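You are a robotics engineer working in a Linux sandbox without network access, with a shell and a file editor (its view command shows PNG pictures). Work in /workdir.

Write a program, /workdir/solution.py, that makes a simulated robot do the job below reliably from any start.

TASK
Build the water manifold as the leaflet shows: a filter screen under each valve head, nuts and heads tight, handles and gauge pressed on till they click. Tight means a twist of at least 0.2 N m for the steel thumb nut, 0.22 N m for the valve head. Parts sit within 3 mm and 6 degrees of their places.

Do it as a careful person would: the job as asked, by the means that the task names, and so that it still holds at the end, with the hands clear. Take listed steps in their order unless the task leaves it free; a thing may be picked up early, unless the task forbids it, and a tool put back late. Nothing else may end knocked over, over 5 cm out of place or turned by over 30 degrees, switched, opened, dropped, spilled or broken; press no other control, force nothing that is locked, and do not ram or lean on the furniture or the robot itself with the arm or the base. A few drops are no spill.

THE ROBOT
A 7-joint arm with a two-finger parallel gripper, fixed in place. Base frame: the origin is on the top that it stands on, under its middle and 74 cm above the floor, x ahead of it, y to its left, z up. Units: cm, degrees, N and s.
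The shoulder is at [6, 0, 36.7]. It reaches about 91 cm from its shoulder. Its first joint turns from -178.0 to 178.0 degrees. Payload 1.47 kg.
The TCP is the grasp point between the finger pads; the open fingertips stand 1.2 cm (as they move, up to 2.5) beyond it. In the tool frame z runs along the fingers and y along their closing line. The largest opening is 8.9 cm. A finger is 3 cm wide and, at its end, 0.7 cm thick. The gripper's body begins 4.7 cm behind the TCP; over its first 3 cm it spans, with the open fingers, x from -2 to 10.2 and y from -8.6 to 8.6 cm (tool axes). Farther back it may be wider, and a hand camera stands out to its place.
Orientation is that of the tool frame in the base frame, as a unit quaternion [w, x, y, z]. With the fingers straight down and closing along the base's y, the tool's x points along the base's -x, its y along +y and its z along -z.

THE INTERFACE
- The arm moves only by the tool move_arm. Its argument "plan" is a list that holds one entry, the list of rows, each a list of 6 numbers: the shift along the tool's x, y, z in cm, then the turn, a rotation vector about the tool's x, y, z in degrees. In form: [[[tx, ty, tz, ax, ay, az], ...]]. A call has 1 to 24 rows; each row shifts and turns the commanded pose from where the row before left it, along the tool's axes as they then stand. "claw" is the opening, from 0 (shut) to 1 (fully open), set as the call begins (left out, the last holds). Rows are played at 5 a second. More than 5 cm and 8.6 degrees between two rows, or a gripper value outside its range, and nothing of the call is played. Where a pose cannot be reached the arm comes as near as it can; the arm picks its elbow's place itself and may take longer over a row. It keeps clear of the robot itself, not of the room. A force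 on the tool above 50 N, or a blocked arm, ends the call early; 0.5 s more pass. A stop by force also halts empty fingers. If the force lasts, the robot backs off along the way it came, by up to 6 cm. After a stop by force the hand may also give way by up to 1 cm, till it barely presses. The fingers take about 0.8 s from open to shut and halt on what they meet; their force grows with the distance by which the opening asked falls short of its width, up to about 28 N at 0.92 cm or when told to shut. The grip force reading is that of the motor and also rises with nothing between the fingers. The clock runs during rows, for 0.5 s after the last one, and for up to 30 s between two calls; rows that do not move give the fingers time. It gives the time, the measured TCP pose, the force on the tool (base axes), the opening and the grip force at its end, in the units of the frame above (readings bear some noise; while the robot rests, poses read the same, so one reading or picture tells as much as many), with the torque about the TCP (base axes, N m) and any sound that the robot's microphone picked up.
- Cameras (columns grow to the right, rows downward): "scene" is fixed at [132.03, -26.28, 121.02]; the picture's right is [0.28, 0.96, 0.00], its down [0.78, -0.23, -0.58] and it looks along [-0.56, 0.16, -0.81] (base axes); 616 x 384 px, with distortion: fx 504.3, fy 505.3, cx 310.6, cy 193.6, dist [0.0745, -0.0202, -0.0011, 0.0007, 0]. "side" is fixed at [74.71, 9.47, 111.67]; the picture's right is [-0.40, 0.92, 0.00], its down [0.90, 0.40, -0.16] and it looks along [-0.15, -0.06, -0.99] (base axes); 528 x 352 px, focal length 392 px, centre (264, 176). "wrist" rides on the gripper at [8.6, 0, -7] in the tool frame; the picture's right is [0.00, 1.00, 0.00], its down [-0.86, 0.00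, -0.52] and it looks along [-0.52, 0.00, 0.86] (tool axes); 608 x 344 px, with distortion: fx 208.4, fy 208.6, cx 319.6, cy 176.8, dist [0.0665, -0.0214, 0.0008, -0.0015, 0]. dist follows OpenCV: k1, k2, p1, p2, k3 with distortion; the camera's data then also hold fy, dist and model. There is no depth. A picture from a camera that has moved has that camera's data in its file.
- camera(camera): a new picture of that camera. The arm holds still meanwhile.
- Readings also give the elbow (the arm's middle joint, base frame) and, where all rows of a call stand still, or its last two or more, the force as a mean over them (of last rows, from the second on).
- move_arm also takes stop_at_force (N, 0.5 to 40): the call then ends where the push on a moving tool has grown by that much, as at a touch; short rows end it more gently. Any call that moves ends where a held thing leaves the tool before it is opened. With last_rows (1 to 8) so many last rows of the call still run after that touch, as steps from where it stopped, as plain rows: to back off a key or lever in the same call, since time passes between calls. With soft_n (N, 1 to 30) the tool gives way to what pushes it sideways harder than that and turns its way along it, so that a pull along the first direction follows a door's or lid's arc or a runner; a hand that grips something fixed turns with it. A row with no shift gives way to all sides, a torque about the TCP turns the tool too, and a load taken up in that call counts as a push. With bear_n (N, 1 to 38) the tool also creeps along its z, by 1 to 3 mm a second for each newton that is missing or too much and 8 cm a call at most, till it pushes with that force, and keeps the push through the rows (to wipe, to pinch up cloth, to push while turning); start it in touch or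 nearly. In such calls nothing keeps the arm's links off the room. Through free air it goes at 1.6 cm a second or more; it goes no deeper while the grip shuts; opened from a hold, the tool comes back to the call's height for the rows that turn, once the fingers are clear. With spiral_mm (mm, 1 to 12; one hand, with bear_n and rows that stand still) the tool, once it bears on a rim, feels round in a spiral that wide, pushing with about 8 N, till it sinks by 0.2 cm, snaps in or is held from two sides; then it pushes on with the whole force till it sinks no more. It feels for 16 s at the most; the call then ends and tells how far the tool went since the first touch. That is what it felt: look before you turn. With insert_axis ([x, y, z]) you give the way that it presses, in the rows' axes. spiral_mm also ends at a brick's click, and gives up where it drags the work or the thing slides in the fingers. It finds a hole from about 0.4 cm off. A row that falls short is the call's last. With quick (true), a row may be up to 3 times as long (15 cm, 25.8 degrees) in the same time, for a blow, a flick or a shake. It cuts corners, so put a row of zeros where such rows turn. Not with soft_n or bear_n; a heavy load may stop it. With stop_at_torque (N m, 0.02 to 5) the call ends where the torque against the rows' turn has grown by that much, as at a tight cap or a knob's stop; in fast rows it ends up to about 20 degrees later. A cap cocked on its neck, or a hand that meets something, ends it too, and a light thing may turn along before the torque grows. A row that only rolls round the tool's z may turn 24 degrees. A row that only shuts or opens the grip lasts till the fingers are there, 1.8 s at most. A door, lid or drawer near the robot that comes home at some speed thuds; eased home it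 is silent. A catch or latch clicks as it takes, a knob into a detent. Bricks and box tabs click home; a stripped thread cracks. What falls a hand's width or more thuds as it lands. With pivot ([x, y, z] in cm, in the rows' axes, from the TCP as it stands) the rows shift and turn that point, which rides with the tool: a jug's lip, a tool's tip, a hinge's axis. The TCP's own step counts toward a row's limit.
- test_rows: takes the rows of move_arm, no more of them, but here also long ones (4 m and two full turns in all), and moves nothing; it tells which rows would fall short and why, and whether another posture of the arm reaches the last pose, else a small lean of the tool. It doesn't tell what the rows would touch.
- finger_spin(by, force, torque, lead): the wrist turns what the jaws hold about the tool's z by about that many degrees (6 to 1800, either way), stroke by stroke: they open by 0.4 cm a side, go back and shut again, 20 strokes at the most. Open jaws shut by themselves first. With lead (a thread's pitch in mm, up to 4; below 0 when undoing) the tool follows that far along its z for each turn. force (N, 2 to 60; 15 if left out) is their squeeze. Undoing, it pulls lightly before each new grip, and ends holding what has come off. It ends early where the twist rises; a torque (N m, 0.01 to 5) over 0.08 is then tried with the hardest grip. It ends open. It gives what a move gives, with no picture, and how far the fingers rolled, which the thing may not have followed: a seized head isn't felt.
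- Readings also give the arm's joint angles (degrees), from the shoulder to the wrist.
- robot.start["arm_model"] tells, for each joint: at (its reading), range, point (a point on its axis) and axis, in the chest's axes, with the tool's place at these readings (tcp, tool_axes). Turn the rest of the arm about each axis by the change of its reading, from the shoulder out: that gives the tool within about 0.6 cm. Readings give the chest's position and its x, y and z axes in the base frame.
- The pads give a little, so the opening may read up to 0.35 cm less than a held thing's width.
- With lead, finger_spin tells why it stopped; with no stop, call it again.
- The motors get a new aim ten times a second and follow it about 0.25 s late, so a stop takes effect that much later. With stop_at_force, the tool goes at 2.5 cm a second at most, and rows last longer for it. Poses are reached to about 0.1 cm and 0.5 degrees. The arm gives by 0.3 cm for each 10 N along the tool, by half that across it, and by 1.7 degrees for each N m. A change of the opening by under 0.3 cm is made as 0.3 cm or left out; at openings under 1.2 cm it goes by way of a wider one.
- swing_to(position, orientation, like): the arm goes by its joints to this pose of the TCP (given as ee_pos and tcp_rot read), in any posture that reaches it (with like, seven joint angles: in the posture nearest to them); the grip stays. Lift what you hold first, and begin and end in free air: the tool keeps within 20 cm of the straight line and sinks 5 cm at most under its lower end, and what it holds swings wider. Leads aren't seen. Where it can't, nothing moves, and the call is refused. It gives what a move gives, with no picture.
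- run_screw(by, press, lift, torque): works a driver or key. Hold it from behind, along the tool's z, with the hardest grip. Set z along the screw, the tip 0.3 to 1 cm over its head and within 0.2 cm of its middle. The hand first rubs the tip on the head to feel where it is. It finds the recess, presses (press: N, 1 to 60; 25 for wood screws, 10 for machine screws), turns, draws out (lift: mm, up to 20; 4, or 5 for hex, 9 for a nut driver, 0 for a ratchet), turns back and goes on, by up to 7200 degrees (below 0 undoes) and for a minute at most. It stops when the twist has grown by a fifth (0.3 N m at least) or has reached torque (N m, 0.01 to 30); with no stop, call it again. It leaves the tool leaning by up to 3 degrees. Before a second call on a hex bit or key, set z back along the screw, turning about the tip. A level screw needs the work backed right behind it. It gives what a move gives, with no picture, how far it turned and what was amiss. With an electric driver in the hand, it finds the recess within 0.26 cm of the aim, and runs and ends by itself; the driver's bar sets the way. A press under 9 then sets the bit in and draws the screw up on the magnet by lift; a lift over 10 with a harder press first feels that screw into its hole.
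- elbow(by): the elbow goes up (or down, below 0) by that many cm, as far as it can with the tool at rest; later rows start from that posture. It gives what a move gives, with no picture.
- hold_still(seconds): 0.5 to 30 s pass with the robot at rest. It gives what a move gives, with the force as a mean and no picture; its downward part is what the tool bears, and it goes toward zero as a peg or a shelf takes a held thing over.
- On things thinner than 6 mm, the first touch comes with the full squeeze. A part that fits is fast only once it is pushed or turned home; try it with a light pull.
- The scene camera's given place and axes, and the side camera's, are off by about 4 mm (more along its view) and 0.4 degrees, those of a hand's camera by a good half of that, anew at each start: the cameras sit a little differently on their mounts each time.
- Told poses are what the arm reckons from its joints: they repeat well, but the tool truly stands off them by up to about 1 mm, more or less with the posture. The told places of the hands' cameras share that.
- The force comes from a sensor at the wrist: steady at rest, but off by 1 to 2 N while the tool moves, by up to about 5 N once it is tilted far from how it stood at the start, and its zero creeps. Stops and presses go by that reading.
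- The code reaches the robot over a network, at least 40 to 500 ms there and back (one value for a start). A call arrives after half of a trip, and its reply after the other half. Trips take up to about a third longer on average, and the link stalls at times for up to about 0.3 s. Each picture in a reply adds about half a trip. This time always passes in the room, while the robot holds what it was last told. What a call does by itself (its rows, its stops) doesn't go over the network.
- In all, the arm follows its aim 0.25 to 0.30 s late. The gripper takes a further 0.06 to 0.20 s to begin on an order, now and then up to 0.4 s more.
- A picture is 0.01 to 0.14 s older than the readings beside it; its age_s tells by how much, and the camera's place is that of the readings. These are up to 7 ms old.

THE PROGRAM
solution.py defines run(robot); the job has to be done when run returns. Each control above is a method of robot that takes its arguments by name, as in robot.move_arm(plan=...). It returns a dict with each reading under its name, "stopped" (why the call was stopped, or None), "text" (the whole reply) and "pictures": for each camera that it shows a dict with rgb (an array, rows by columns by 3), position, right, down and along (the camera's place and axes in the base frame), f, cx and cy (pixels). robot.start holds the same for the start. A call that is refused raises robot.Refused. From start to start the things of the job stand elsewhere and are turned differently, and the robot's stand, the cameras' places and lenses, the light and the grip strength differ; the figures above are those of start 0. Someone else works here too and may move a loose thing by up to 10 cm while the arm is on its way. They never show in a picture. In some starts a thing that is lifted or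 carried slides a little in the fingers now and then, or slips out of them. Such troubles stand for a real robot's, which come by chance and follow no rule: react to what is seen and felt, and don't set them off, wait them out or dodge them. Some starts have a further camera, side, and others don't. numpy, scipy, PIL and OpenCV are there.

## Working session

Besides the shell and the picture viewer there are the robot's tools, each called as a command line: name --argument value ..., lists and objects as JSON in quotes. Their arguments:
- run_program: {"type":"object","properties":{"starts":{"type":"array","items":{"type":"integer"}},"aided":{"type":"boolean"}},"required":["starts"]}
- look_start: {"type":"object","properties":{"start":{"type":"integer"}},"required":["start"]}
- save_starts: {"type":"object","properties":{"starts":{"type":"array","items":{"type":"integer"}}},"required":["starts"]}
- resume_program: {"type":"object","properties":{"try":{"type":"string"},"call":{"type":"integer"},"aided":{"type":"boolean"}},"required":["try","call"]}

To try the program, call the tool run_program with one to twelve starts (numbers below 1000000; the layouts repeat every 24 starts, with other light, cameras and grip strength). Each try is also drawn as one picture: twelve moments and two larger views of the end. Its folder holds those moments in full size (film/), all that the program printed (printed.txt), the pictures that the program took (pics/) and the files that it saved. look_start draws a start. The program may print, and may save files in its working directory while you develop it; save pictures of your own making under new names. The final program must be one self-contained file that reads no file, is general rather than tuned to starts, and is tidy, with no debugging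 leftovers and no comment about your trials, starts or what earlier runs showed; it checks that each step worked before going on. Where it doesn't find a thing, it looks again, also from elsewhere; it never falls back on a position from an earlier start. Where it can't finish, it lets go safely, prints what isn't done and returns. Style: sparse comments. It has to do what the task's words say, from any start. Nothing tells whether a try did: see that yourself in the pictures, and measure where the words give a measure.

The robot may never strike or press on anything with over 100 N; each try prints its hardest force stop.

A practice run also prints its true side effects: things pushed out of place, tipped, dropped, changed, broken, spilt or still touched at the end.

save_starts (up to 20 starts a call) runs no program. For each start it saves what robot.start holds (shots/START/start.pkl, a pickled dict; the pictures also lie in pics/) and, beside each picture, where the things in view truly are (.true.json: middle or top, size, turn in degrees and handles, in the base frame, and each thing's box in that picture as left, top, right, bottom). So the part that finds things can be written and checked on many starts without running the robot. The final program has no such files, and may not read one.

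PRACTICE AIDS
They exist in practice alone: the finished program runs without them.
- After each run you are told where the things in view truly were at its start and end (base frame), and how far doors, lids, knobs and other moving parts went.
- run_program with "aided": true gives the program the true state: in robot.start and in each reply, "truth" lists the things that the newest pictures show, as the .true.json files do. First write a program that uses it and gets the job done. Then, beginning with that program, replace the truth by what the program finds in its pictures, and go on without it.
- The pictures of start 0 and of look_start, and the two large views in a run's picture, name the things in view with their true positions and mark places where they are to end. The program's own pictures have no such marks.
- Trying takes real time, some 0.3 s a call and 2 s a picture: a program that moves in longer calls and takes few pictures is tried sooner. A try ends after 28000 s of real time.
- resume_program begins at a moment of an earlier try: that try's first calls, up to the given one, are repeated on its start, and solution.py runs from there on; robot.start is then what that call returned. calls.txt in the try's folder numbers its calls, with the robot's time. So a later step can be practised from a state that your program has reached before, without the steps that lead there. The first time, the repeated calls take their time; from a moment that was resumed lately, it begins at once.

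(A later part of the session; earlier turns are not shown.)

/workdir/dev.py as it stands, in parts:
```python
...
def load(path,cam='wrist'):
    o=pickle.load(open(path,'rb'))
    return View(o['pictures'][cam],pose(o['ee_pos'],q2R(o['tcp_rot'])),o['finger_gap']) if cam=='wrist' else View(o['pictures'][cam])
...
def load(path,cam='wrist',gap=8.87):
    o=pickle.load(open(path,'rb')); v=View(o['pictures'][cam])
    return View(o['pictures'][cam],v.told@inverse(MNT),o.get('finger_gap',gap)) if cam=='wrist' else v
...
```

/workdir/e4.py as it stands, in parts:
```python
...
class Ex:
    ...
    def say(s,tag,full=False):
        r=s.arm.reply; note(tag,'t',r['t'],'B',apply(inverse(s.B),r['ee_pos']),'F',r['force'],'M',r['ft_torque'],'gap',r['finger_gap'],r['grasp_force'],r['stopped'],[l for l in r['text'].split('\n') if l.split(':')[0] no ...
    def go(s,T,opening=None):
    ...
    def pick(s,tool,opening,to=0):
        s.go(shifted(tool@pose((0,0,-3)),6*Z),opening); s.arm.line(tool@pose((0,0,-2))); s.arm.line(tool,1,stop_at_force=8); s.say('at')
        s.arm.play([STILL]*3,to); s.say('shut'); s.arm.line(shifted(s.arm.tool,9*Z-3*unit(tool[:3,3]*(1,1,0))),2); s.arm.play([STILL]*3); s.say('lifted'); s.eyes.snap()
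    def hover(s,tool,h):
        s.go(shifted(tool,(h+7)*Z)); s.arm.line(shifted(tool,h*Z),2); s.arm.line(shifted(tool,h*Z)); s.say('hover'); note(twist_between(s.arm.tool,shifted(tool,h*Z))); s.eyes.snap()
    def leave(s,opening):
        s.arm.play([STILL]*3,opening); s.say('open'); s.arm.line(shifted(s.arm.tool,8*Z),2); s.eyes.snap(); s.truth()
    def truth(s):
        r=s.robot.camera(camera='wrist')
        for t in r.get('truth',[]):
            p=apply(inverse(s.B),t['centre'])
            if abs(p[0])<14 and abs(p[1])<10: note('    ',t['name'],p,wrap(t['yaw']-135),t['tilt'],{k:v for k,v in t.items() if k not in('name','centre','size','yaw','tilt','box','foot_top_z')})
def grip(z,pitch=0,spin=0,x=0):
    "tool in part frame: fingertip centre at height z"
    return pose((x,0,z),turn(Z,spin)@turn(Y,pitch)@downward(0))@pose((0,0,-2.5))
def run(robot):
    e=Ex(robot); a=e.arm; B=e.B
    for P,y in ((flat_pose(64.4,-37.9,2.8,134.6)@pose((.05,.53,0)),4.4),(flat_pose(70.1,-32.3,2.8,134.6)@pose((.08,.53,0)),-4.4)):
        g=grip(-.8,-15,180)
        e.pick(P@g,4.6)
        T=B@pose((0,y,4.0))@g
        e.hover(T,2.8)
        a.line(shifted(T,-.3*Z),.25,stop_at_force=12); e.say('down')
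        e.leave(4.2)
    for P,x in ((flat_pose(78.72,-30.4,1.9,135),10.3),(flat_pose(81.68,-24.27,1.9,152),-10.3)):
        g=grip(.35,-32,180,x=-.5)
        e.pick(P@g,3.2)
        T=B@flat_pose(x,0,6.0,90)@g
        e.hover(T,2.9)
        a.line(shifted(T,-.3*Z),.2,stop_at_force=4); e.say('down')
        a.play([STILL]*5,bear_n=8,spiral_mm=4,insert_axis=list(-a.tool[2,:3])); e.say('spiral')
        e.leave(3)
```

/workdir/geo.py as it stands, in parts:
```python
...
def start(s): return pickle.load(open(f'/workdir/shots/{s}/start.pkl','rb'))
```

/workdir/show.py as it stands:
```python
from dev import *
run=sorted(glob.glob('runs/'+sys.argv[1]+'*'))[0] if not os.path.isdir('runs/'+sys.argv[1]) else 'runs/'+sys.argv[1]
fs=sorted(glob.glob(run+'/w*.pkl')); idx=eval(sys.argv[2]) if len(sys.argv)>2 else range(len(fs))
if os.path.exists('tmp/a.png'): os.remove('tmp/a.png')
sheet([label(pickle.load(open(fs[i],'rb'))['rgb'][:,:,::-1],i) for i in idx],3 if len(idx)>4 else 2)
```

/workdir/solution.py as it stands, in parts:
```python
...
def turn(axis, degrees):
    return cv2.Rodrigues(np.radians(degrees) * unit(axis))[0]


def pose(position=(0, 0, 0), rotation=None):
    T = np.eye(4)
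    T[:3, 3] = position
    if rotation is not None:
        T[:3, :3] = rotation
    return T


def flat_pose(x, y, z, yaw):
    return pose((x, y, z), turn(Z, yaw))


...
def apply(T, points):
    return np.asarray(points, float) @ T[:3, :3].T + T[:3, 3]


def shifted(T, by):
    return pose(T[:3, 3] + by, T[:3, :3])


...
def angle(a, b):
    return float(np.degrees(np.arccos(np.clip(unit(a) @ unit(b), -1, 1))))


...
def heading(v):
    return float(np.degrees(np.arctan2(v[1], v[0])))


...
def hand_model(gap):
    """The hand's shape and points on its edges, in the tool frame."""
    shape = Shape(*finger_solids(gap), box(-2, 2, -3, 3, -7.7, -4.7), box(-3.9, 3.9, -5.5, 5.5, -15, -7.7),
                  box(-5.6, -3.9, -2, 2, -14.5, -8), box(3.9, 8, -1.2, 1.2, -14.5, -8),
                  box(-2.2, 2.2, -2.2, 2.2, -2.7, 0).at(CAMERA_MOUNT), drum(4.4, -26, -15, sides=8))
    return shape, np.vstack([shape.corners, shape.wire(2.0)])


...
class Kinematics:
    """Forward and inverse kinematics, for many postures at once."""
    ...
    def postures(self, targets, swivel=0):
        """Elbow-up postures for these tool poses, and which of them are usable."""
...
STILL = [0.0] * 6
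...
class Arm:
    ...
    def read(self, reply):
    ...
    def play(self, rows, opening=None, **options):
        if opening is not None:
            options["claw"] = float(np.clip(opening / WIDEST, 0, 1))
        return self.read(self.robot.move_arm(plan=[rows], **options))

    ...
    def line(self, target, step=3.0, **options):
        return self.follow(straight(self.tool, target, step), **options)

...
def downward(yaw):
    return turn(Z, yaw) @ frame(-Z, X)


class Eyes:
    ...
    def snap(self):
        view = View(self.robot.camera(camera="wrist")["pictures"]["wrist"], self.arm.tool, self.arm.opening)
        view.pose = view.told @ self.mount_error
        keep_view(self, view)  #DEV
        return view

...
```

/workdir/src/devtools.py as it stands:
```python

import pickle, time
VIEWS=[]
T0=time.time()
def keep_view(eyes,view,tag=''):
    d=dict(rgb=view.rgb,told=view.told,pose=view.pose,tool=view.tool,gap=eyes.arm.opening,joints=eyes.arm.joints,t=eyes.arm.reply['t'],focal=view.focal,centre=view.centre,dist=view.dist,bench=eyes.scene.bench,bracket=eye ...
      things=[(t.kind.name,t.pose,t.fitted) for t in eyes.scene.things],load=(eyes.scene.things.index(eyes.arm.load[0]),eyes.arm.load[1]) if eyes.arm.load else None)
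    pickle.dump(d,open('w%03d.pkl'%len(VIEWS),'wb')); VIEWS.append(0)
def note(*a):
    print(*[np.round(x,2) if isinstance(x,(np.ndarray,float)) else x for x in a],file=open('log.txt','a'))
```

View /workdir/tmp/a.png

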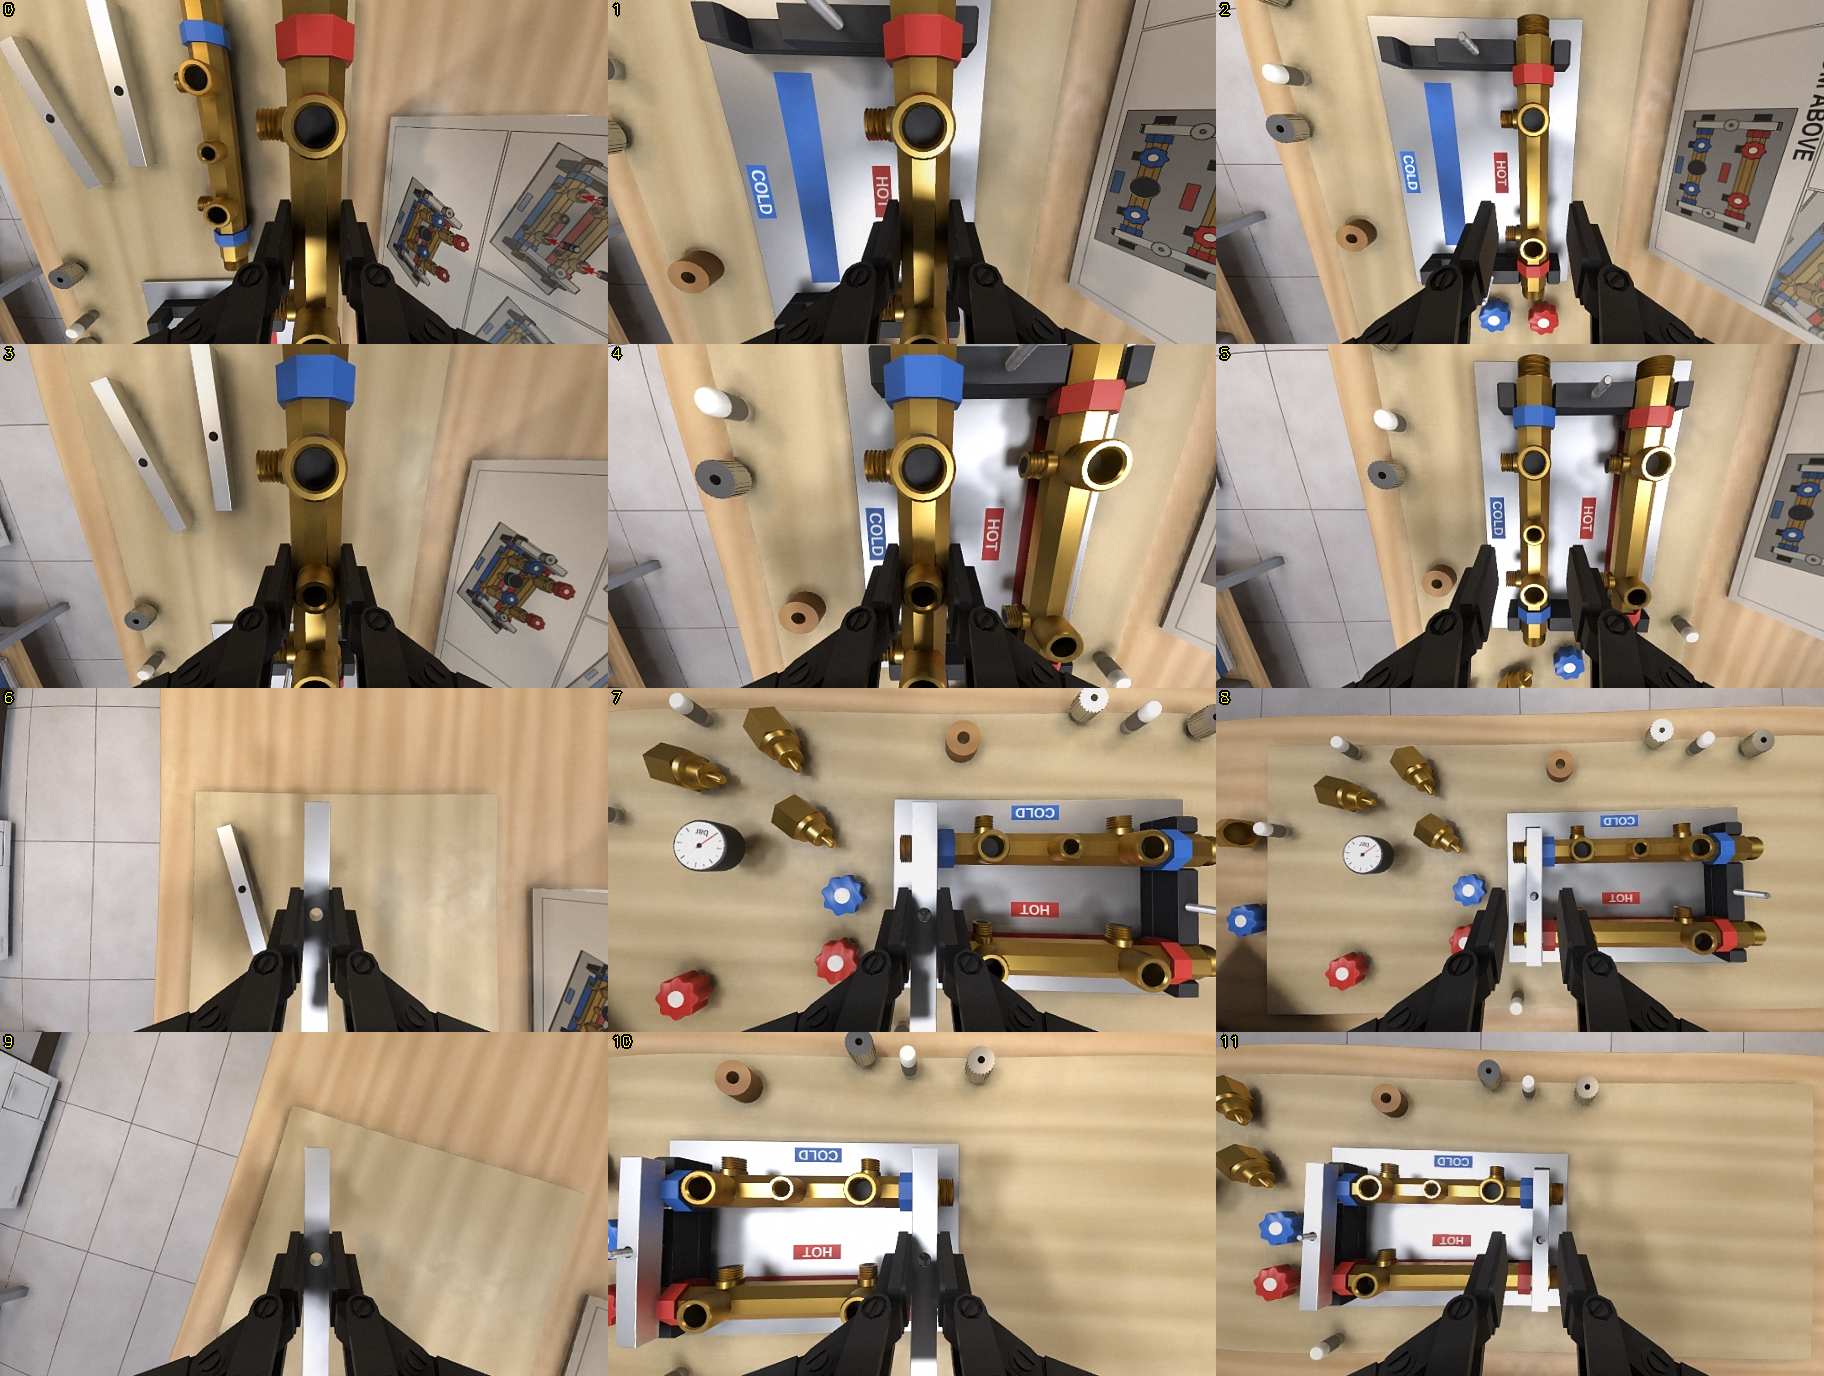

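```bash
cd /workdir && python - <<'EOF'
s=open('e4.py').read()
s=s[:s.index('def run(')].replace("'chest axes')])","'chest axes') and not l.startswith('joints allow') and not l.startswith('stopped in')])")
open('exlib.py','w').write(s)
EOF
cat > e5.py <<'EOF'
def run(robot):
    e=Ex(robot); a=e.arm; B=e.B
    for P,x in ((flat_pose(66.36,-.86,2.1,135),10.3),(flat_pose(72.97,-9.7,2.1,135),-10.3)):
        g=grip(-.45,0,180)
        e.pick(P@g,4.2)
        T=B@flat_pose(x,0,7.7,0)@g
        e.hover(T,1.6)
        a.line(T,.15,stop_at_force=3); e.say('down'); e.truth()
        a.play([STILL]*5,bear_n=5); e.say('bear'); e.truth()
        if x>0:
            for i in range(3):
                a.play([[0,0,0,0,0,20]]*3,bear_n=4,stop_at_torque=.1); e.say('turn'); e.truth()
            a.play([STILL]*2,3.5); e.say('open'); e.truth()
            a.play([[0,0,0,0,0,-20]]*9); e.say('back')
        for i in range(6):
            a.read(robot.finger_spin(by=720,lead=1.0,torque=.3)); e.say('spin'); e.truth()
            if a.reply['stopped']: break
        e.leave(4)
    for P,x,y in ((flat_pose(68.39,-5.06,2.5,135),5.5,4.4),(flat_pose(33.11,-10.15,2.5,135),-5.5,-4.4)):
        g=grip(.3,0,180)
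        e.pick(P@g,3.2)
        T=B@flat_pose(x-.07,y,6.8+1.3,0)@g
        e.hover(T,.6)
        a.line(shifted(T,-1.4*Z),.15,stop_at_force=3); e.say('down'); e.truth()
        e.leave(2.6)
EOF
cat src/p*.py src/devtools.py exlib.py e5.py > solution.py
```

```text
(no output)
```

resume_program --try "009_start0" --call 71 --aided true

```text
start 0: the program ran to its end; ended at 547 s after 95 calls; force stops 0; side effects: none; picture: runs/010_start0/film.png
truly, at the start (base frame, cm): manifold bracket middle [51.0, -10.1, 4.5], turned 135.0 degrees; hot water bar middle [64.4, -37.9, 3.4], turned 135.0 degrees; cold water bar middle [70.1, -32.3, 3.4], turned 135.0 degrees; clamp bar middle [78.7, -30.5, 1.9], turned -135.0 degrees; clamp bar middle [81.7, -24.3, 1.9], turned 62.0 degrees; filter screen middle [68.4, -5.1, 2.5], turned 107.0 degrees; filter screen middle [33.1, -10.2, 2.5], turned 77.0 degrees; filter screen middle [40.5, 23.6, 2.5], turned -116.0 degrees; filter screen middle [28.2, 23.0, 2.5], turned -136.0 degrees; steel thumb nut middle [73.0, -9.8, 2.1], turned -165.0 degrees; steel thumb nut middle [66.4, -0.9, 2.1], turned -151.0 degrees; valve head middle [43.9, 15.5, 2.8], turned -11.0 degrees; valve head middle [40.6, 8.7, 2.8], turned 6.0 degrees; valve head middle [37.0, 19.1, 2.8], turned 30.0 degrees; valve head middle [23.5, 27.6, 1.4], turned -138.0 degrees; red valve handle middle [33.9, -1.4, 2.1], turned -55.0 degrees
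truly, at the end (base frame, cm): manifold bracket middle [51.0, -10.1, 4.5], turned 135.0 degrees; hot water bar middle [47.8, -13.1, 4.6], turned 135.0 degrees; cold water bar middle [54.2, -6.9, 4.6], turned 135.0 degrees; clamp bar middle [43.4, -3.1, 6.1], turned -46.0 degrees; clamp bar middle [57.7, -17.8, 6.1], turned 135.0 degrees; filter screen middle [43.6, -9.5, 6.7], turned 101.0 degrees; filter screen middle [57.7, -11.3, 6.7], turned 78.0 degrees; filter screen middle [40.6, 23.6, 2.5], turned -116.0 degrees; filter screen middle [28.2, 23.0, 2.5], turned -136.0 degrees; steel thumb nut middle [57.8, -17.8, 7.7], turned 170.0 degrees; steel thumb nut middle [43.4, -3.1, 7.7], turned 167.0 degrees; valve head middle [44.0, 15.5, 2.8], turned -11.0 degrees; valve head middle [40.6, 8.7, 2.8], turned 6.0 degrees; valve head middle [37.0, 19.1, 2.8], turned 30.0 degrees; valve head middle [23.5, 27.6, 1.4], turned -138.0 degrees; red valve handle middle [33.9, -1.4, 2.1], turned -55.0 degrees
```

```bash
cd /workdir && cat runs/010_start0/log.txt | grep -v 'bracket\|water bar\|clamp bar' | sed 's/; the commanded pose now lies on the row.s line, as far along as the tool got//'; tail -3 runs/010_start0/calls.txt | cut -c1-200; python show.py 010
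```

```text
at t 146.4 B [ -4.32 -17.87   4.23] F [0.0, -0.5, 0.3] M [0.05, -0.01, 0.0] gap 4.19 0.2 None []
shut t 148.1 B [ -4.3  -17.89   4.2 ] F [0.0, -0.3, 0.3] M [0.06, 0.01, 0.01] gap 2.39 27.8 None ['mean force: [0.17, -0.3, 0.23]']
lifted t 151.2 B [ -2.21 -15.74  13.13] F [0.2, -0.2, -0.6] M [0.04, 0.03, 0.0] gap 2.39 28.2 None ['mean force: [0.21, -0.35, -0.57]']
hover t 155.7 B [1.035e+01 1.000e-02 1.130e+01] F [0.1, 0.0, -0.6] M [0.01, 0.0, 0.0] gap 2.39 27.5 None []
[ 0.04 -0.03  0.05  0.   -0.   -0.  ]
down t 158.3 B [10.33  0.02 10.37] F [-0.9, -0.6, 1.1] M [0.05, 0.0, -0.02] gap 2.33 27.6 stopped in row 8: the force on the tool changed by as much as was asked []
     steel thumb nut [10.23  0.03  8.3 ] 66.0 0 {}
bear t 160.3 B [10.33  0.02 10.37] F [-1.7, -0.4, 3.3] M [0.08, 0.0, -0.02] gap 2.33 27.7 None ['mean force: [-2.32, -0.28, 3.92]']
     steel thumb nut [10.23  0.03  8.3 ] 66.0 0 {}
turn t 161.9 B [10.31 -0.07 10.34] F [-0.6, -0.5, 3.1] M [0.07, 0.08, 0.02] gap 2.33 28.0 None []
     steel thumb nut [10.23  0.03  8.3 ] 6.0 0 {}
turn t 163.5 B [10.21 -0.08 10.34] F [1.8, -1.5, 2.7] M [0.01, 0.03, 0.01] gap 2.33 28.1 None []
     steel thumb nut [10.23  0.03  8.3 ] -54.0 0 {}
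turn t 165.1 B [10.17  0.04 10.34] F [1.6, -3.6, -1.8] M [0.2, -0.12, -0.02] gap 2.33 27.4 None []
     steel thumb nut [10.23  0.03  8.2 ] -114.0 0 {}
open t 166.7 B [10.29 -0.05 10.27] F [-0.2, -0.1, 0.1] M [0.03, -0.04, 0.0] gap 3.56 0.1 None ['mean force: [0.28, -0.75, -0.28]']
     steel thumb nut [10.23  0.03  8.2 ] -114.0 0 {}
back t 169.5 B [10.32 -0.06 10.26] F [0.4, -0.2, -0.1] M [0.04, 0.06, 0.0] gap 3.56 0.0 None []
spin t 218.1 B [10.23  0.04 10.03] F [0.0, 0.0, 0.0] M [0.02, -0.03, 0.0] gap 3.56 0.0 None ['mean force: [-0.14, -0.17, -0.08]', 'fingers rolled: 720.0', 'strokes: 6']
     steel thumb nut [10.23  0.03  8.  ] -113.0 0 {}
spin t 266.9 B [10.24  0.09  9.85] F [-0.2, -0.1, 0.1] M [0.02, -0.04, 0.01] gap 3.56 0.1 None ['mean force: [-0.17, 0.01, 0.05]', 'fingers rolled: 720.0', 'strokes: 6']
     steel thumb nut [10.23  0.03  7.8 ] -114.0 0 {}
spin t 314.6 B [10.31  0.09  9.73] F [0.2, -0.1, 0.0] M [0.02, 0.01, 0.0] gap 3.56 0.0 the twist at the wrist rose to the torque asked for ['mean force: [0.32, 0.14, 0.08]', 'fingers rolled: 560.0', 'strokes: 6', 'stopped: the twist at the wrist rose to the torque asked for']
     steel thumb nut [10.23  0.03  7.7 ] 32.0 0 {}
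open t 316.4 B [10.32  0.09  9.73] F [0.2, 0.2, 0.0] M [-0.02, 0.01, 0.0] gap 4.03 0.0 None ['mean force: [0.14, 0.12, 0.01]']
     steel thumb nut [10.23  0.03  7.7 ] 32.0 0 {}
at t 323.8 B [-15.24 -16.47   4.11] F [0.5, 0.0, -0.1] M [0.0, 0.06, 0.01] gap 4.03 0.0 None []
shut t 325.5 B [-15.24 -16.45   4.09] F [-0.1, -0.3, 0.1] M [0.04, -0.03, 0.01] gap 2.39 27.6 None ['mean force: [0.07, -0.12, -0.05]']
lifted t 328.7 B [-12.84 -14.65  13.15] F [0.1, 0.1, -0.4] M [-0.01, 0.01, 0.01] gap 2.39 27.5 None ['mean force: [-0.01, 0.1, -0.4]']
hover t 332.9 B [-10.29   0.02  11.35] F [0.3, -0.3, -0.2] M [0.05, 0.01, 0.0] gap 2.39 27.8 None []
[ 0.02  0.01 -0.    0.    0.    0.01]
down t 335.6 B [-10.2    0.03  10.29] F [-0.6, 0.0, 0.0] M [0.04, -0.06, 0.01] gap 2.33 27.9 stopped in row 9: the force on the tool changed by as much as was asked []
     steel thumb nut [-10.35   0.08   8.3 ] 69.0 0 {}
     steel thumb nut [10.23  0.03  7.7 ] 32.0 0 {}
bear t 337.6 B [-10.2    0.03  10.29] F [-4.0, 0.9, 3.4] M [0.08, -0.08, 0.02] gap 2.33 28.3 None ['mean force: [-4.28, 1.21, 4.58]']
     steel thumb nut [-10.35   0.08   8.3 ] 69.0 0 {}
     steel thumb nut [10.23  0.03  7.7 ] 32.0 0 {}
spin t 386.1 B [-10.37   0.04  10.13] F [-0.2, -0.4, -0.1] M [0.05, -0.04, 0.02] gap 3.56 0.1 None ['mean force: [-0.02, -0.25, -0.09]', 'fingers rolled: 720.0', 'strokes: 6']
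     steel thumb nut [-10.35   0.08   8.1 ] 67.0 0 {}
     steel thumb nut [10.23  0.03  7.7 ] 32.0 0 {}
spin t 434.9 B [-10.33   0.07  10.02] F [0.2, -0.1, -0.1] M [0.02, 0.02, 0.02] gap 3.56 0.1 None ['mean force: [0.22, -0.08, -0.11]', 'fingers rolled: 720.0', 'strokes: 6']
     steel thumb nut [-10.35   0.08   7.9 ] 67.0 0 {}
     steel thumb nut [10.23  0.03  7.7 ] 32.0 0 {}
spin t 484.2 B [-10.42   0.08   9.73] F [-0.5, -0.1, -0.2] M [0.02, -0.09, 0.01] gap 3.56 0.1 None ['mean force: [-0.34, 0.14, -0.21]', 'fingers rolled: 720.0', 'strokes: 6']
     steel thumb nut [-10.35   0.08   7.7 ] 67.0 0 {}
     steel thumb nut [10.23  0.03  7.7 ] 32.0 0 {}
spin t 498.2 B [-10.43   0.08   9.7 ] F [0.0, 0.1, 0.0] M [-0.02, -0.01, 0.02] gap 3.56 0.1 the twist at the wrist rose to the torque asked for ['mean force: [0.02, 0.12, 0.13]', 'fingers rolled: 17.0', 'strokes: 2', 'stopped: the twist at the wrist rose to the torque asked for']
     steel thumb nut [-10.35   0.08   7.7 ] 35.0 0 {}
     steel thumb nut [10.23  0.03  7.7 ] 32.0 0 {}
open t 500.0 B [-10.43   0.08   9.7 ] F [0.0, 0.1, 0.0] M [-0.02, 0.0, 0.02] gap 4.03 0.1 None ['mean force: [-0.03, 0.06, 0.15]']
     steel thumb nut [-10.35   0.08   7.7 ] 35.0 0 {}
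     steel thumb nut [10.23  0.03  7.7 ] 32.0 0 {}
at t 508.4 B [ -8.76 -16.39   5.31] F [-0.2, 0.1, 0.1] M [-0.02, -0.04, 0.02] gap 3.25 0.1 None []
shut t 510.1 B [ -8.75 -16.39   5.31] F [0.0, -0.1, 0.0] M [0.01, -0.01, 0.02] gap 1.49 27.9 None ['mean force: [-0.15, -0.04, 0.05]']
lifted t 513.0 B [ -6.49 -14.47  14.32] F [-0.1, 0.3, 0.2] M [-0.05, -0.03, 0.02] gap 1.49 28.2 None ['mean force: [-0.08, 0.17, 0.22]']
hover t 517.5 B [ 5.4   4.46 11.43] F [-0.2, 0.2, 0.0] M [-0.03, -0.04, 0.02] gap 1.49 28.0 None []
[ 0.02  0.06  0.07 -0.01  0.    0.  ]
down t 520.0 B [ 5.45  4.42 10.66] F [-0.1, 0.2, 0.3] M [0.03, 0.01, 0.02] gap 1.49 27.9 stopped in row 8: the force on the tool changed by as much as was asked []
     filter screen [5.45 4.45 7.9 ] -28.0 1 {}
     steel thumb nut [-10.35   0.08   7.7 ] 35.0 0 {}
     steel thumb nut [10.23  0.03  7.7 ] 32.0 0 {}
open t 522.0 B [ 5.44  4.4  10.66] F [0.0, 0.0, 0.1] M [0.0, -0.02, 0.02] gap 2.64 0.0 None ['mean force: [-0.03, 0.02, 0.09]']
     filter screen [5.52 4.37 6.7 ] -34.0 0 {}
     steel thumb nut [-10.35   0.08   7.7 ] 35.0 0 {}
     steel thumb nut [10.23  0.03  7.7 ] 32.0 0 {}
at t 528.2 B [12.4  12.37  5.35] F [-0.3, 0.0, 0.3] M [0.0, -0.05, 0.02] gap 3.25 0.0 None []
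shut t 530.1 B [12.42 12.38  5.35] F [-0.1, 0.2, 0.9] M [-0.04, -0.02, 0.03] gap 1.43 27.6 None ['mean force: [-0.13, 0.11, 0.53]']
lifted t 533.2 B [15.12 13.75 14.32] F [0.1, -0.1, 0.2] M [0.02, 0.01, 0.02] gap 1.43 27.4 None ['mean force: [0.06, -0.04, 0.06]']
hover t 539.0 B [-5.49 -4.41 11.53] F [0.1, -0.1, 0.1] M [0.02, 0.01, 0.02] gap 1.43 28.0 None []
[ 0.05 -0.06 -0.03 -0.    0.   -0.  ]
down t 542.4 B [-5.54 -4.4  10.07] F [-0.7, 0.7, -0.2] M [0.03, -0.04, 0.02] gap 1.43 27.5 stopped in row 13: the force on the tool changed by as much as was asked []
     filter screen [5.52 4.37 6.7 ] -34.0 0 {}
     filter screen [-5.65 -4.41  7.2 ] -58.0 0 {}
     steel thumb nut [-10.35   0.08   7.7 ] 35.0 0 {}
     steel thumb nut [10.23  0.03  7.7 ] 32.0 0 {}
open t 544.4 B [-5.66 -4.37 10.04] F [-0.4, 0.2, -0.1] M [-0.02, -0.05, 0.02] gap 2.64 0.1 None ['mean force: [-0.43, 0.25, -0.08]']
     filter screen [5.52 4.37 6.7 ] -34.0 0 {}
     filter screen [-5.65 -4.41  6.7 ] -57.0 0 {}
     steel thumb nut [-10.35   0.08   7.7 ] 35.0 0 {}
     steel thumb nut [10.23  0.03  7.7 ] 32.0 0 {}
164 545.9 s move_arm
165 546.1 s camera
166 546.4 s camera
```

View /workdir/tmp/a.png

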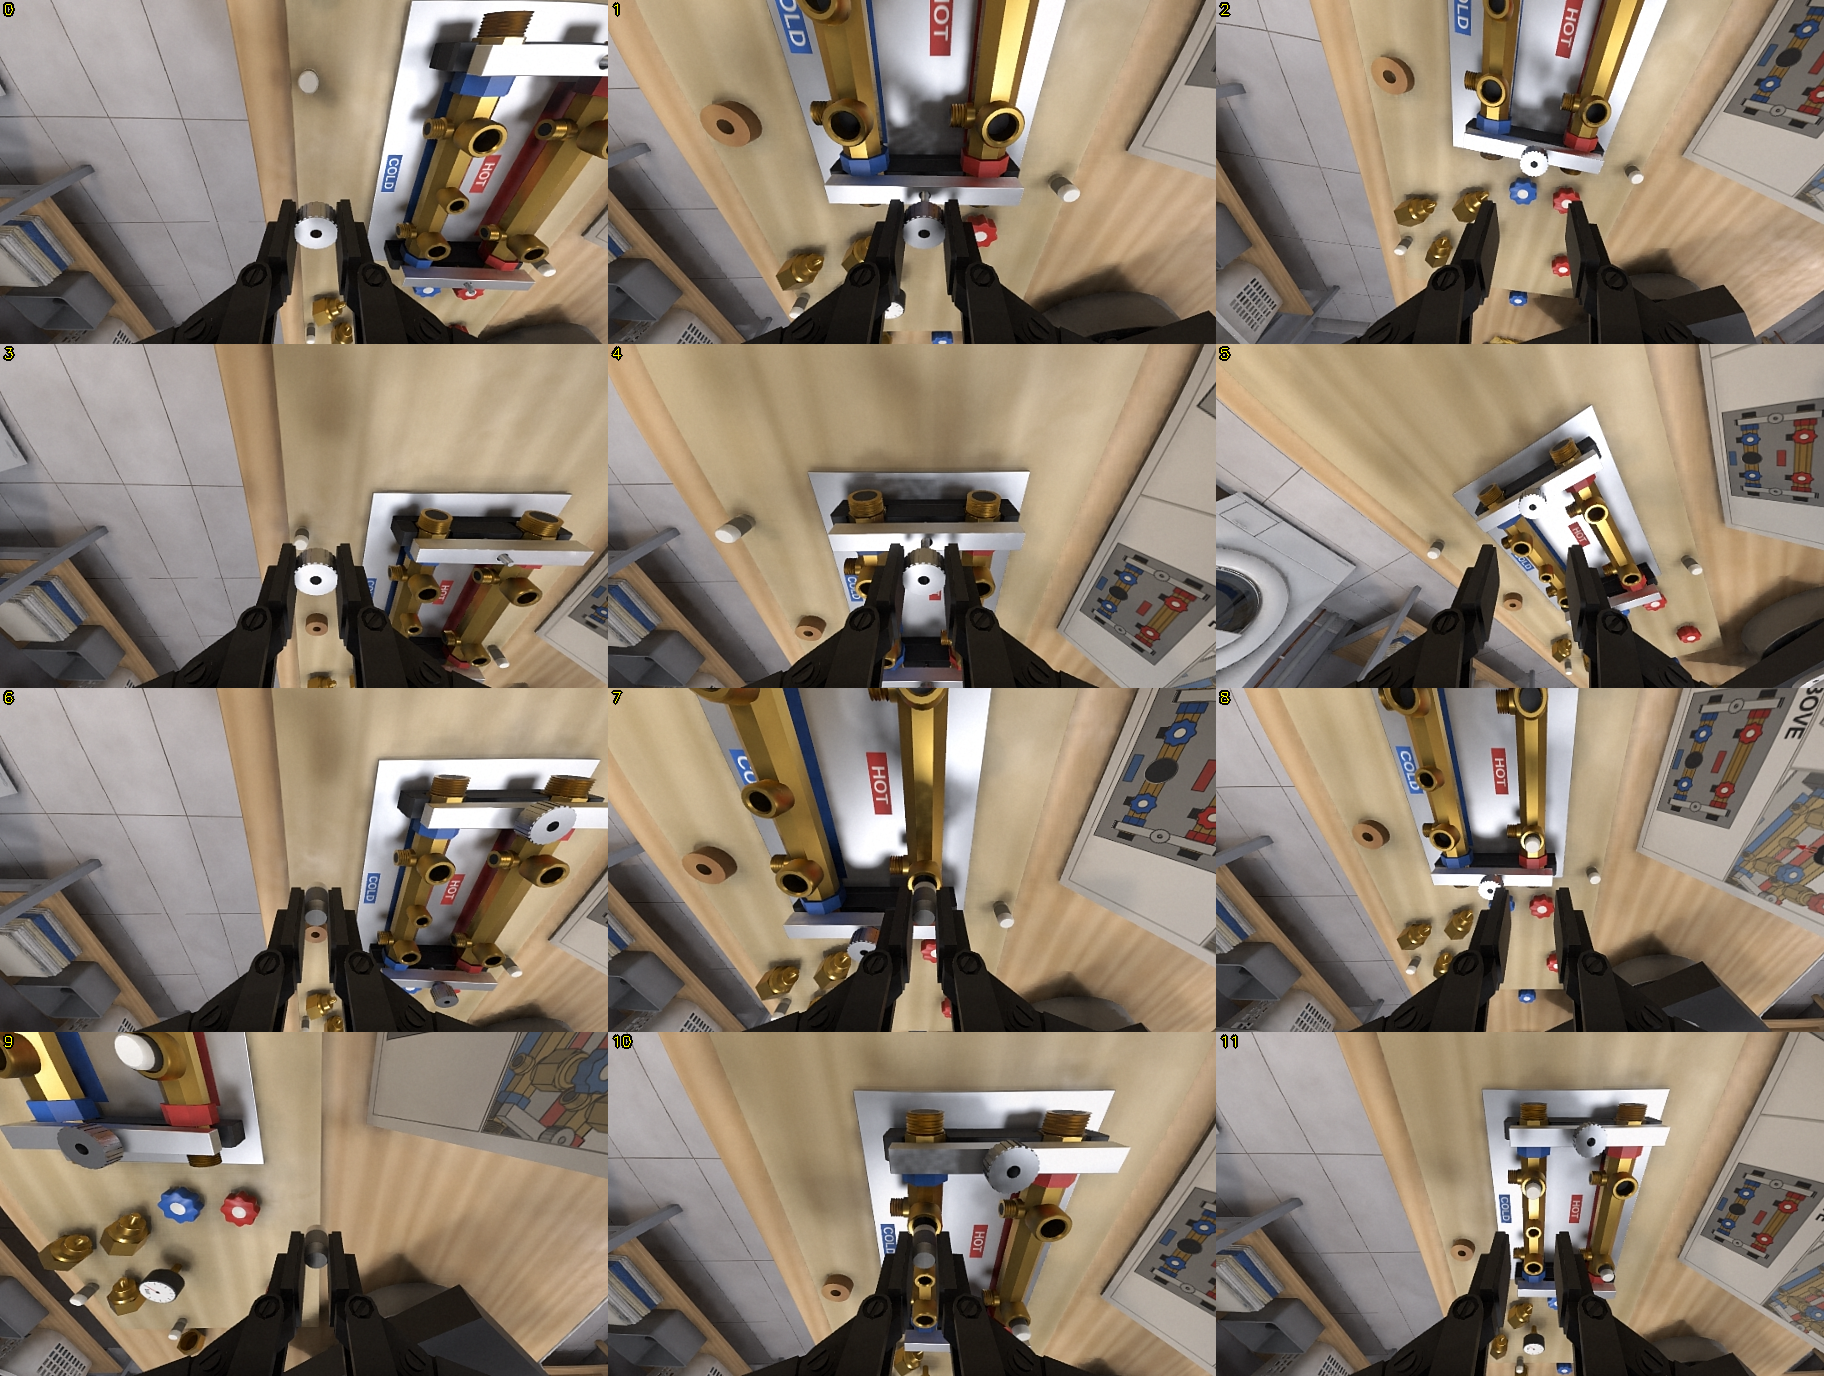

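```bash
cd /workdir && cat > e6.py <<'EOF'
def run(robot):
    e=Ex(robot); a=e.arm; B=e.B
    for P,x,y in ((pose((43.92,15.61,2.75),turn(Z,-101+90)@turn(X,90)),5.5,4.4),(pose((36.99,19.22,2.75),turn(Z,-60+90)@turn(X,90)),-5.6,-4.45)):
        best=None
        for sp,pi in itertools.product((0,180),(45,-45)):
            g=pose((0,0,-1.4),turn(Z,sp)@turn(Y,pi)@downward(0))
            R=(P@g)[:3,:3]
            if R[2,2]>0: continue
            g=g@pose((np.sign(R[2,0])*-.33,0,-2.47))
            q,ok=a.kin.postures(P@g)
            if ok[0] and R[2,0]>0: best=g
        g=best; note('low',apply(P@g,hand_model(3.6)[1])[:,2].min())
        e.pick(P@g,5.2)
        T=B@flat_pose(-20,-4,1.2+2.45,0)
        c=[T@flat_pose(0,0,0,yaw) for yaw in range(0,360,15)]; q,ok=a.kin.postures([t@g for t in c])
        T=c[int(np.argmin(np.abs(q[:,4])+1000*~ok+np.abs(q[:,6])*.3))]
        e.hover(T@g,1.0); a.line(shifted(T@g,-.3*Z),.15,stop_at_force=3); e.say('down')
        a.play([STILL]*3,5.2); a.line(a.tool@pose((0,0,-5))); a.line(shifted(a.tool,8*Z)); e.eyes.snap()
        t=[t for t in robot.camera(camera='wrist')['truth'] if t['name']=='valve head' and np.linalg.norm(t['centre']-T[:3,3])<3][0]; note(t,T[:3,3],heading(T[:3,0]))
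        T=flat_pose(*t['centre'],t['yaw'])
        g=min((grip(-1.7,0,sp) for sp in range(0,360,60)),key=lambda g:angle((T@g)[:3,0],T[:3,3]))
        e.pick(T@g,5.2)
        T=B@flat_pose(x,y,6.8+2.45,0); T[:3,:3]=turn(Z,t['yaw']); T=T@g
        e.hover(T,1.8)
        a.line(shifted(T,-1.4*Z),.15,stop_at_force=4); e.say('down'); e.truth()
        a.play([STILL]*5,bear_n=5,soft_n=1); e.say('bear'); e.truth()
        for i in range(8):
            a.read(robot.finger_spin(by=360,lead=1.5,torque=.33)); e.say('spin'); e.truth()
            if a.reply['stopped']: break
        e.leave(5)
EOF
cat src/p*.py src/devtools.py exlib.py e6.py > solution.py
```

```text
(no output)
```

resume_program --try "010_start0" --call 166 --aided true

```text
start 0: the program crashed; ended at 547 s after 0 calls; force stops 0; side effects: none; picture: runs/011_start0/film.png
truly, at the start (base frame, cm): manifold bracket middle [51.0, -10.1, 4.5], turned 135.0 degrees; hot water bar middle [64.4, -37.9, 3.4], turned 135.0 degrees; cold water bar middle [70.1, -32.3, 3.4], turned 135.0 degrees; clamp bar middle [78.7, -30.5, 1.9], turned -135.0 degrees; clamp bar middle [81.7, -24.3, 1.9], turned 62.0 degrees; filter screen middle [68.4, -5.1, 2.5], turned 107.0 degrees; filter screen middle [33.1, -10.2, 2.5], turned 77.0 degrees; filter screen middle [40.5, 23.6, 2.5], turned -116.0 degrees; filter screen middle [28.2, 23.0, 2.5], turned -136.0 degrees; steel thumb nut middle [73.0, -9.8, 2.1], turned -165.0 degrees; steel thumb nut middle [66.4, -0.9, 2.1], turned -151.0 degrees; valve head middle [43.9, 15.5, 2.8], turned -11.0 degrees; valve head middle [40.6, 8.7, 2.8], turned 6.0 degrees; valve head middle [37.0, 19.1, 2.8], turned 30.0 degrees; valve head middle [23.5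, 27.6, 1.4], turned -138.0 degrees; red valve handle middle [33.9, -1.4, 2.1], turned -55.0 degrees
truly, at the end (base frame, cm): manifold bracket middle [51.0, -10.1, 4.5], turned 135.0 degrees; hot water bar middle [47.8, -13.1, 4.6], turned 135.0 degrees; cold water bar middle [54.2, -6.9, 4.6], turned 135.0 degrees; clamp bar middle [43.4, -3.1, 6.1], turned -46.0 degrees; clamp bar middle [57.7, -17.8, 6.1], turned 135.0 degrees; filter screen middle [43.6, -9.5, 6.7], turned 101.0 degrees; filter screen middle [57.7, -11.3, 6.7], turned 78.0 degrees; filter screen middle [40.6, 23.6, 2.5], turned -116.0 degrees; filter screen middle [28.2, 23.0, 2.5], turned -136.0 degrees; steel thumb nut middle [57.8, -17.8, 7.7], turned 170.0 degrees; steel thumb nut middle [43.4, -3.1, 7.7], turned 167.0 degrees; valve head middle [44.0, 15.5, 2.8], turned -11.0 degrees; valve head middle [40.6, 8.7, 2.8], turned 6.0 degrees; valve head middle [37.0, 19.1, 2.8], turned 30.0 degrees; valve head middle [23.5, 27.6, 1.4], turned -138.0 degrees; red valve handle middle [33.9, -1.4, 2.1], turned -55.0 degrees
Traceback (most recent call last):
  File "solution.py", line 935, in run
    g=best; note('low',apply(P@g,hand_model(3.6)[1])[:,2].min())
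                             ~^~
ValueError: matmul: Input operand 1 does not have enough dimensions (has 0, gufunc core with signature (n?,k),(k,m?)->(n?,m?) requires 1)
```

```bash
cd /workdir && cat > /tmp/t.py <<'EOF'
import sys; sys.path.insert(0,'/workdir')
exec(open('/workdir/solution.py').read())
st=pickle.load(open('/workdir/shots/0/start.pkl','rb')); k=Kinematics(st); print(k.low,k.high)
for P in (pose((43.92,15.61,2.75),turn(Z,-101+90)@turn(X,90)),pose((36.99,19.22,2.75),turn(Z,-60+90)@turn(X,90))):
    for sp,pi in itertools.product((0,180),(45,-45)):
        g=pose((0,0,-1.4),turn(Z,sp)@turn(Y,pi)@downward(0))
        R=(P@g)[:3,:3]
        g=g@pose((np.sign(R[2,0])*-.33,0,-2.47))
        q,ok=k.postures(P@g); print(R[:,2].round(2),R[:,0].round(2),q.round(),ok,apply(P@g,hand_model(3.6)[1])[:,2].min(),apply(g,hand_model(3.6)[1])[:,2].min())
EOF
python /tmp/t.py
```

```text
[-168. -109. -168.   33. -168.  -88. -168.] [168. 111. 168. 174. 168. 171. 168.]
[-0.56  0.83 -0.  ] [ 0.83  0.56 -0.  ] [[ -8.  79.   0.  75.  51. 107. -70.]] [ True] -2.95 -3.0974538408327223
[ 0.83  0.56 -0.  ] [ 0.56 -0.83  0.  ] [[  13.   97.    0.  118.  -25. -123.   75.]] [False] -2.95 -2.7052229420023353
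[ 0.83  0.56 -0.  ] [-0.56  0.83  0.  ] [[  11.   97.    1.  118.  -27. -122. -106.]] [False] -2.95 -2.630763365249601
[-0.56  0.83  0.  ] [-0.83 -0.56  0.  ] [[ -8.  79.   0.  75.  51. 107. 110.]] [ True] -2.9500000000000006 -2.7052229420023353
[-0.97  0.26 -0.  ] [ 0.26  0.97 -0.  ] [[ 11.  90.   0.  51.  33. 125. -70.]] [ True] -2.95 -3.0974538408327223
[ 0.26  0.97 -0.  ] [ 0.97 -0.26  0.  ] [[ -14.   64.    0.  134.   91.   90. -107.]] [ True] -2.95 -2.7052229420023353
[ 0.26  0.97 -0.  ] [-0.97  0.26  0.  ] [[-14.  64.   0. 133.  91.  90.  74.]] [ True] -2.95 -2.630763365249601
[-0.97  0.26  0.  ] [-0.26 -0.97  0.  ] [[ 11.  90.   0.  51.  33. 125. 110.]] [ True] -2.9500000000000006 -2.7052229420023353
```

```bash
cd /workdir && sed -i 's/product((0,180),(45,-45))/product((90,270),(45,-45))/; s/\*-.33,0,-2.47/*.33,0,-1.85/; s/pose((0,0,-1.4)/pose((0,0,-.55)/' e6.py /tmp/t.py && cat src/p*.py src/devtools.py exlib.py e6.py > solution.py; python /tmp/t.py
```

```text
[-168. -109. -168.   33. -168.  -88. -168.] [168. 111. 168. 174. 168. 171. 168.]
[ 0.13  0.69 -0.71] [0.13 0.69 0.71] [[   6.   31.    0.  138.   96.   43. -165.]] [ True] 1.4730613292451262 -2.685860045168382
[0.13 0.69 0.71] [-0.13 -0.69  0.71] [[-13. 105.   0.  75.  87. 135. 179.]] [False] -19.820848455474597 -1.8269386707548736
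[0.13 0.69 0.71] [ 0.13  0.69 -0.71] [[-13. 105.   0.  75.  87. 135.  -1.]] [ True] -19.820848455474597 -2.2191695695852607
[ 0.13  0.69 -0.71] [-0.13 -0.69 -0.71] [[  6.  31.   0. 138.  96.  43.  15.]] [ True] 1.0808304304147374 -2.293629146337995
[-0.35  0.61 -0.71] [-0.35  0.61  0.71] [[  11.   33.    0.  133.   60.   51. -163.]] [ True] 1.4730613292451262 -2.685860045168382
[-0.35  0.61  0.71] [ 0.35 -0.61  0.71] [[  -4.  112.    0.   54.   70.  141. -162.]] [False] -19.820848455474597 -1.8269386707548736
[-0.35  0.61  0.71] [-0.35  0.61 -0.71] [[ -4. 112.   0.  54.  70. 141.  18.]] [False] -19.820848455474597 -2.2191695695852607
[-0.35  0.61 -0.71] [ 0.35 -0.61 -0.71] [[ 11.  33.   0. 133.  60.  51.  17.]] [ True] 1.0808304304147374 -2.293629146337995
```

```bash
cd /workdir && sed -i 's/(45,-45))/(33,-33))/; s/\*.33,0,-1.85/*0,0,-2.43/; s/pose((0,0,-.55)/pose((0,0,-1.42)/' e6.py /tmp/t.py && cat src/p*.py src/devtools.py exlib.py e6.py > solution.py; python /tmp/t.py
```

```text
[-168. -109. -168.   33. -168.  -88. -168.] [168. 111. 168. 174. 168. 171. 168.]
[ 0.16  0.82 -0.54] [0.1  0.53 0.84] [[  -2.   37.    0.  136.   95.   56. -172.]] [False] 1.4468668637357749 -2.269108457161851
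[0.16 0.82 0.54] [-0.1  -0.53  0.84] [[-16.  95.   0.  88.  83. 122. 177.]] [False] -16.424238264437083 -2.269108457161851
[0.16 0.82 0.54] [ 0.1   0.53 -0.84] [[-16.  95.   0.  88.  83. 122.  -3.]] [ True] -16.424238264437083 -2.269108457161851
[ 0.16  0.82 -0.54] [-0.1  -0.53 -0.84] [[ -2.  37.   0. 136.  95.  56.   8.]] [ True] -1.4671774514768305 -2.269108457161851
[-0.42  0.73 -0.54] [-0.27  0.47  0.84] [[   5.   41.    0.  126.   58.   63. -167.]] [ True] 1.4468668637357749 -2.269108457161851
[-0.42  0.73  0.54] [ 0.27 -0.47  0.84] [[  -5.  101.    0.   68.   62.  129. -168.]] [ True] -16.424238264437083 -2.269108457161851
[-0.42  0.73  0.54] [-0.27  0.47 -0.84] [[ -5. 101.   0.  68.  62. 129.  12.]] [ True] -16.424238264437083 -2.269108457161851
[-0.42  0.73 -0.54] [ 0.27 -0.47 -0.84] [[  5.  41.   0. 126.  58.  63.  13.]] [ True] -1.4671774514768305 -2.269108457161851
```

resume_program --try "010_start0" --call 166 --aided true

```text
start 0: the program crashed; ended at 547 s after 0 calls; force stops 0; side effects: none; picture: runs/012_start0/film.png
truly, at the start (base frame, cm): manifold bracket middle [51.0, -10.1, 4.5], turned 135.0 degrees; hot water bar middle [64.4, -37.9, 3.4], turned 135.0 degrees; cold water bar middle [70.1, -32.3, 3.4], turned 135.0 degrees; clamp bar middle [78.7, -30.5, 1.9], turned -135.0 degrees; clamp bar middle [81.7, -24.3, 1.9], turned 62.0 degrees; filter screen middle [68.4, -5.1, 2.5], turned 107.0 degrees; filter screen middle [33.1, -10.2, 2.5], turned 77.0 degrees; filter screen middle [40.5, 23.6, 2.5], turned -116.0 degrees; filter screen middle [28.2, 23.0, 2.5], turned -136.0 degrees; steel thumb nut middle [73.0, -9.8, 2.1], turned -165.0 degrees; steel thumb nut middle [66.4, -0.9, 2.1], turned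 -151.0 degrees; valve head middle [43.9, 15.5, 2.8], turned -11.0 degrees; valve head middle [40.6, 8.7, 2.8], turned 6.0 degrees; valve head middle [37.0, 19.1, 2.8], turned 30.0 degrees; valve head middle [23.5, 27.6, 1.4], turned -138.0 degrees; red valve handle middle [33.9, -1.4, 2.1], turned -55.0 degrees
truly, at the end (base frame, cm): manifold bracket middle [51.0, -10.1, 4.5], turned 135.0 degrees; hot water bar middle [47.8, -13.1, 4.6], turned 135.0 degrees; cold water bar middle [54.2, -6.9, 4.6], turned 135.0 degrees; clamp bar middle [43.4, -3.1, 6.1], turned -46.0 degrees; clamp bar middle [57.7, -17.8, 6.1], turned 135.0 degrees; filter screen middle [43.6, -9.5, 6.7], turned 101.0 degrees; filter screen middle [57.7, -11.3, 6.7], turned 78.0 degrees; filter screen middle [40.6, 23.6, 2.5], turned -116.0 degrees; filter screen middle [28.2, 23.0, 2.5], turned -136.0 degrees; steel thumb nut middle [57.8, -17.8, 7.7], turned 170.0 degrees; steel thumb nut middle [43.4, -3.1, 7.7], turned 167.0 degrees; valve head middle [44.0, 15.5, 2.8], turned -11.0 degrees; valve head middle [40.6, 8.7, 2.8], turned 6.0 degrees; valve head middle [37.0, 19.1, 2.8], turned 30.0 degrees; valve head middle [23.5, 27.6, 1.4], turned -138.0 degrees; red valve handle middle [33.9, -1.4, 2.1], turned -55.0 degrees
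Traceback (most recent call last):
  File "solution.py", line 935, in run
    g=best; note('low',apply(P@g,hand_model(3.6)[1])[:,2].min())
                             ~^~
ValueError: matmul: Input operand 1 does not have enough dimensions (has 0, gufunc core with signature (n?,k),(k,m?)->(n?,m?) requires 1)
```

```bash
cd /workdir && python - <<'EOF'
s=open('e6.py').read()
a=s.index("        best=None"); b=s.index("        e.pick(P@g,5.2)")
s=s[:a]+'''        g=choose(a.kin,P,57 if x>0 else 33)
'''+s[b:]
s='''def choose(kin,P,ph):
    c=[]
    for sp,pi,dx,z in itertools.product((90,270),(ph,-ph),np.arange(-1.2,1.21,.1),np.arange(-2,-1,.1)):
        g=pose((0,0,z),turn(Z,sp)@turn(Y,pi)@downward(0))@pose((dx,0,-2.45)); H=hand_model(3.6)[1]
        u,v=apply(P@g,H)[:,2].min()-1.2,apply(g,H)[:,2].min()+2.45
        if min(u,v)>.18: c.append((u+v,len(c),g))
    return min(c)[2]
'''+s
open('e6.py','w').write(s)
EOF
cat src/p*.py src/devtools.py exlib.py e6.py > solution.py; cat > /tmp/t.py <<'EOF'
exec(open('/workdir/solution.py').read())
st=pickle.load(open('/workdir/shots/0/start.pkl','rb')); k=Kinematics(st)
for P,ph in ((pose((43.92,15.61,2.75),turn(Z,-101+90)@turn(X,90)),57),(pose((36.99,19.22,2.75),turn(Z,-60+90)@turn(X,90)),33)):
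    print(k.postures(P@choose(k,P,ph)))
EOF
python /tmp/t.py
```

```text
(array([[ 13.77656097,  27.99282788,   0.27334265, 138.15822815,
         92.65888925,  29.47970076,  26.02116262]]), array([ True]))
(array([[ 4.86393612e+00,  4.09268656e+01,  1.54377554e-01,
         1.26290131e+02,  5.84303388e+01,  6.29975224e+01,
        -1.66947331e+02]]), array([ True]))
```

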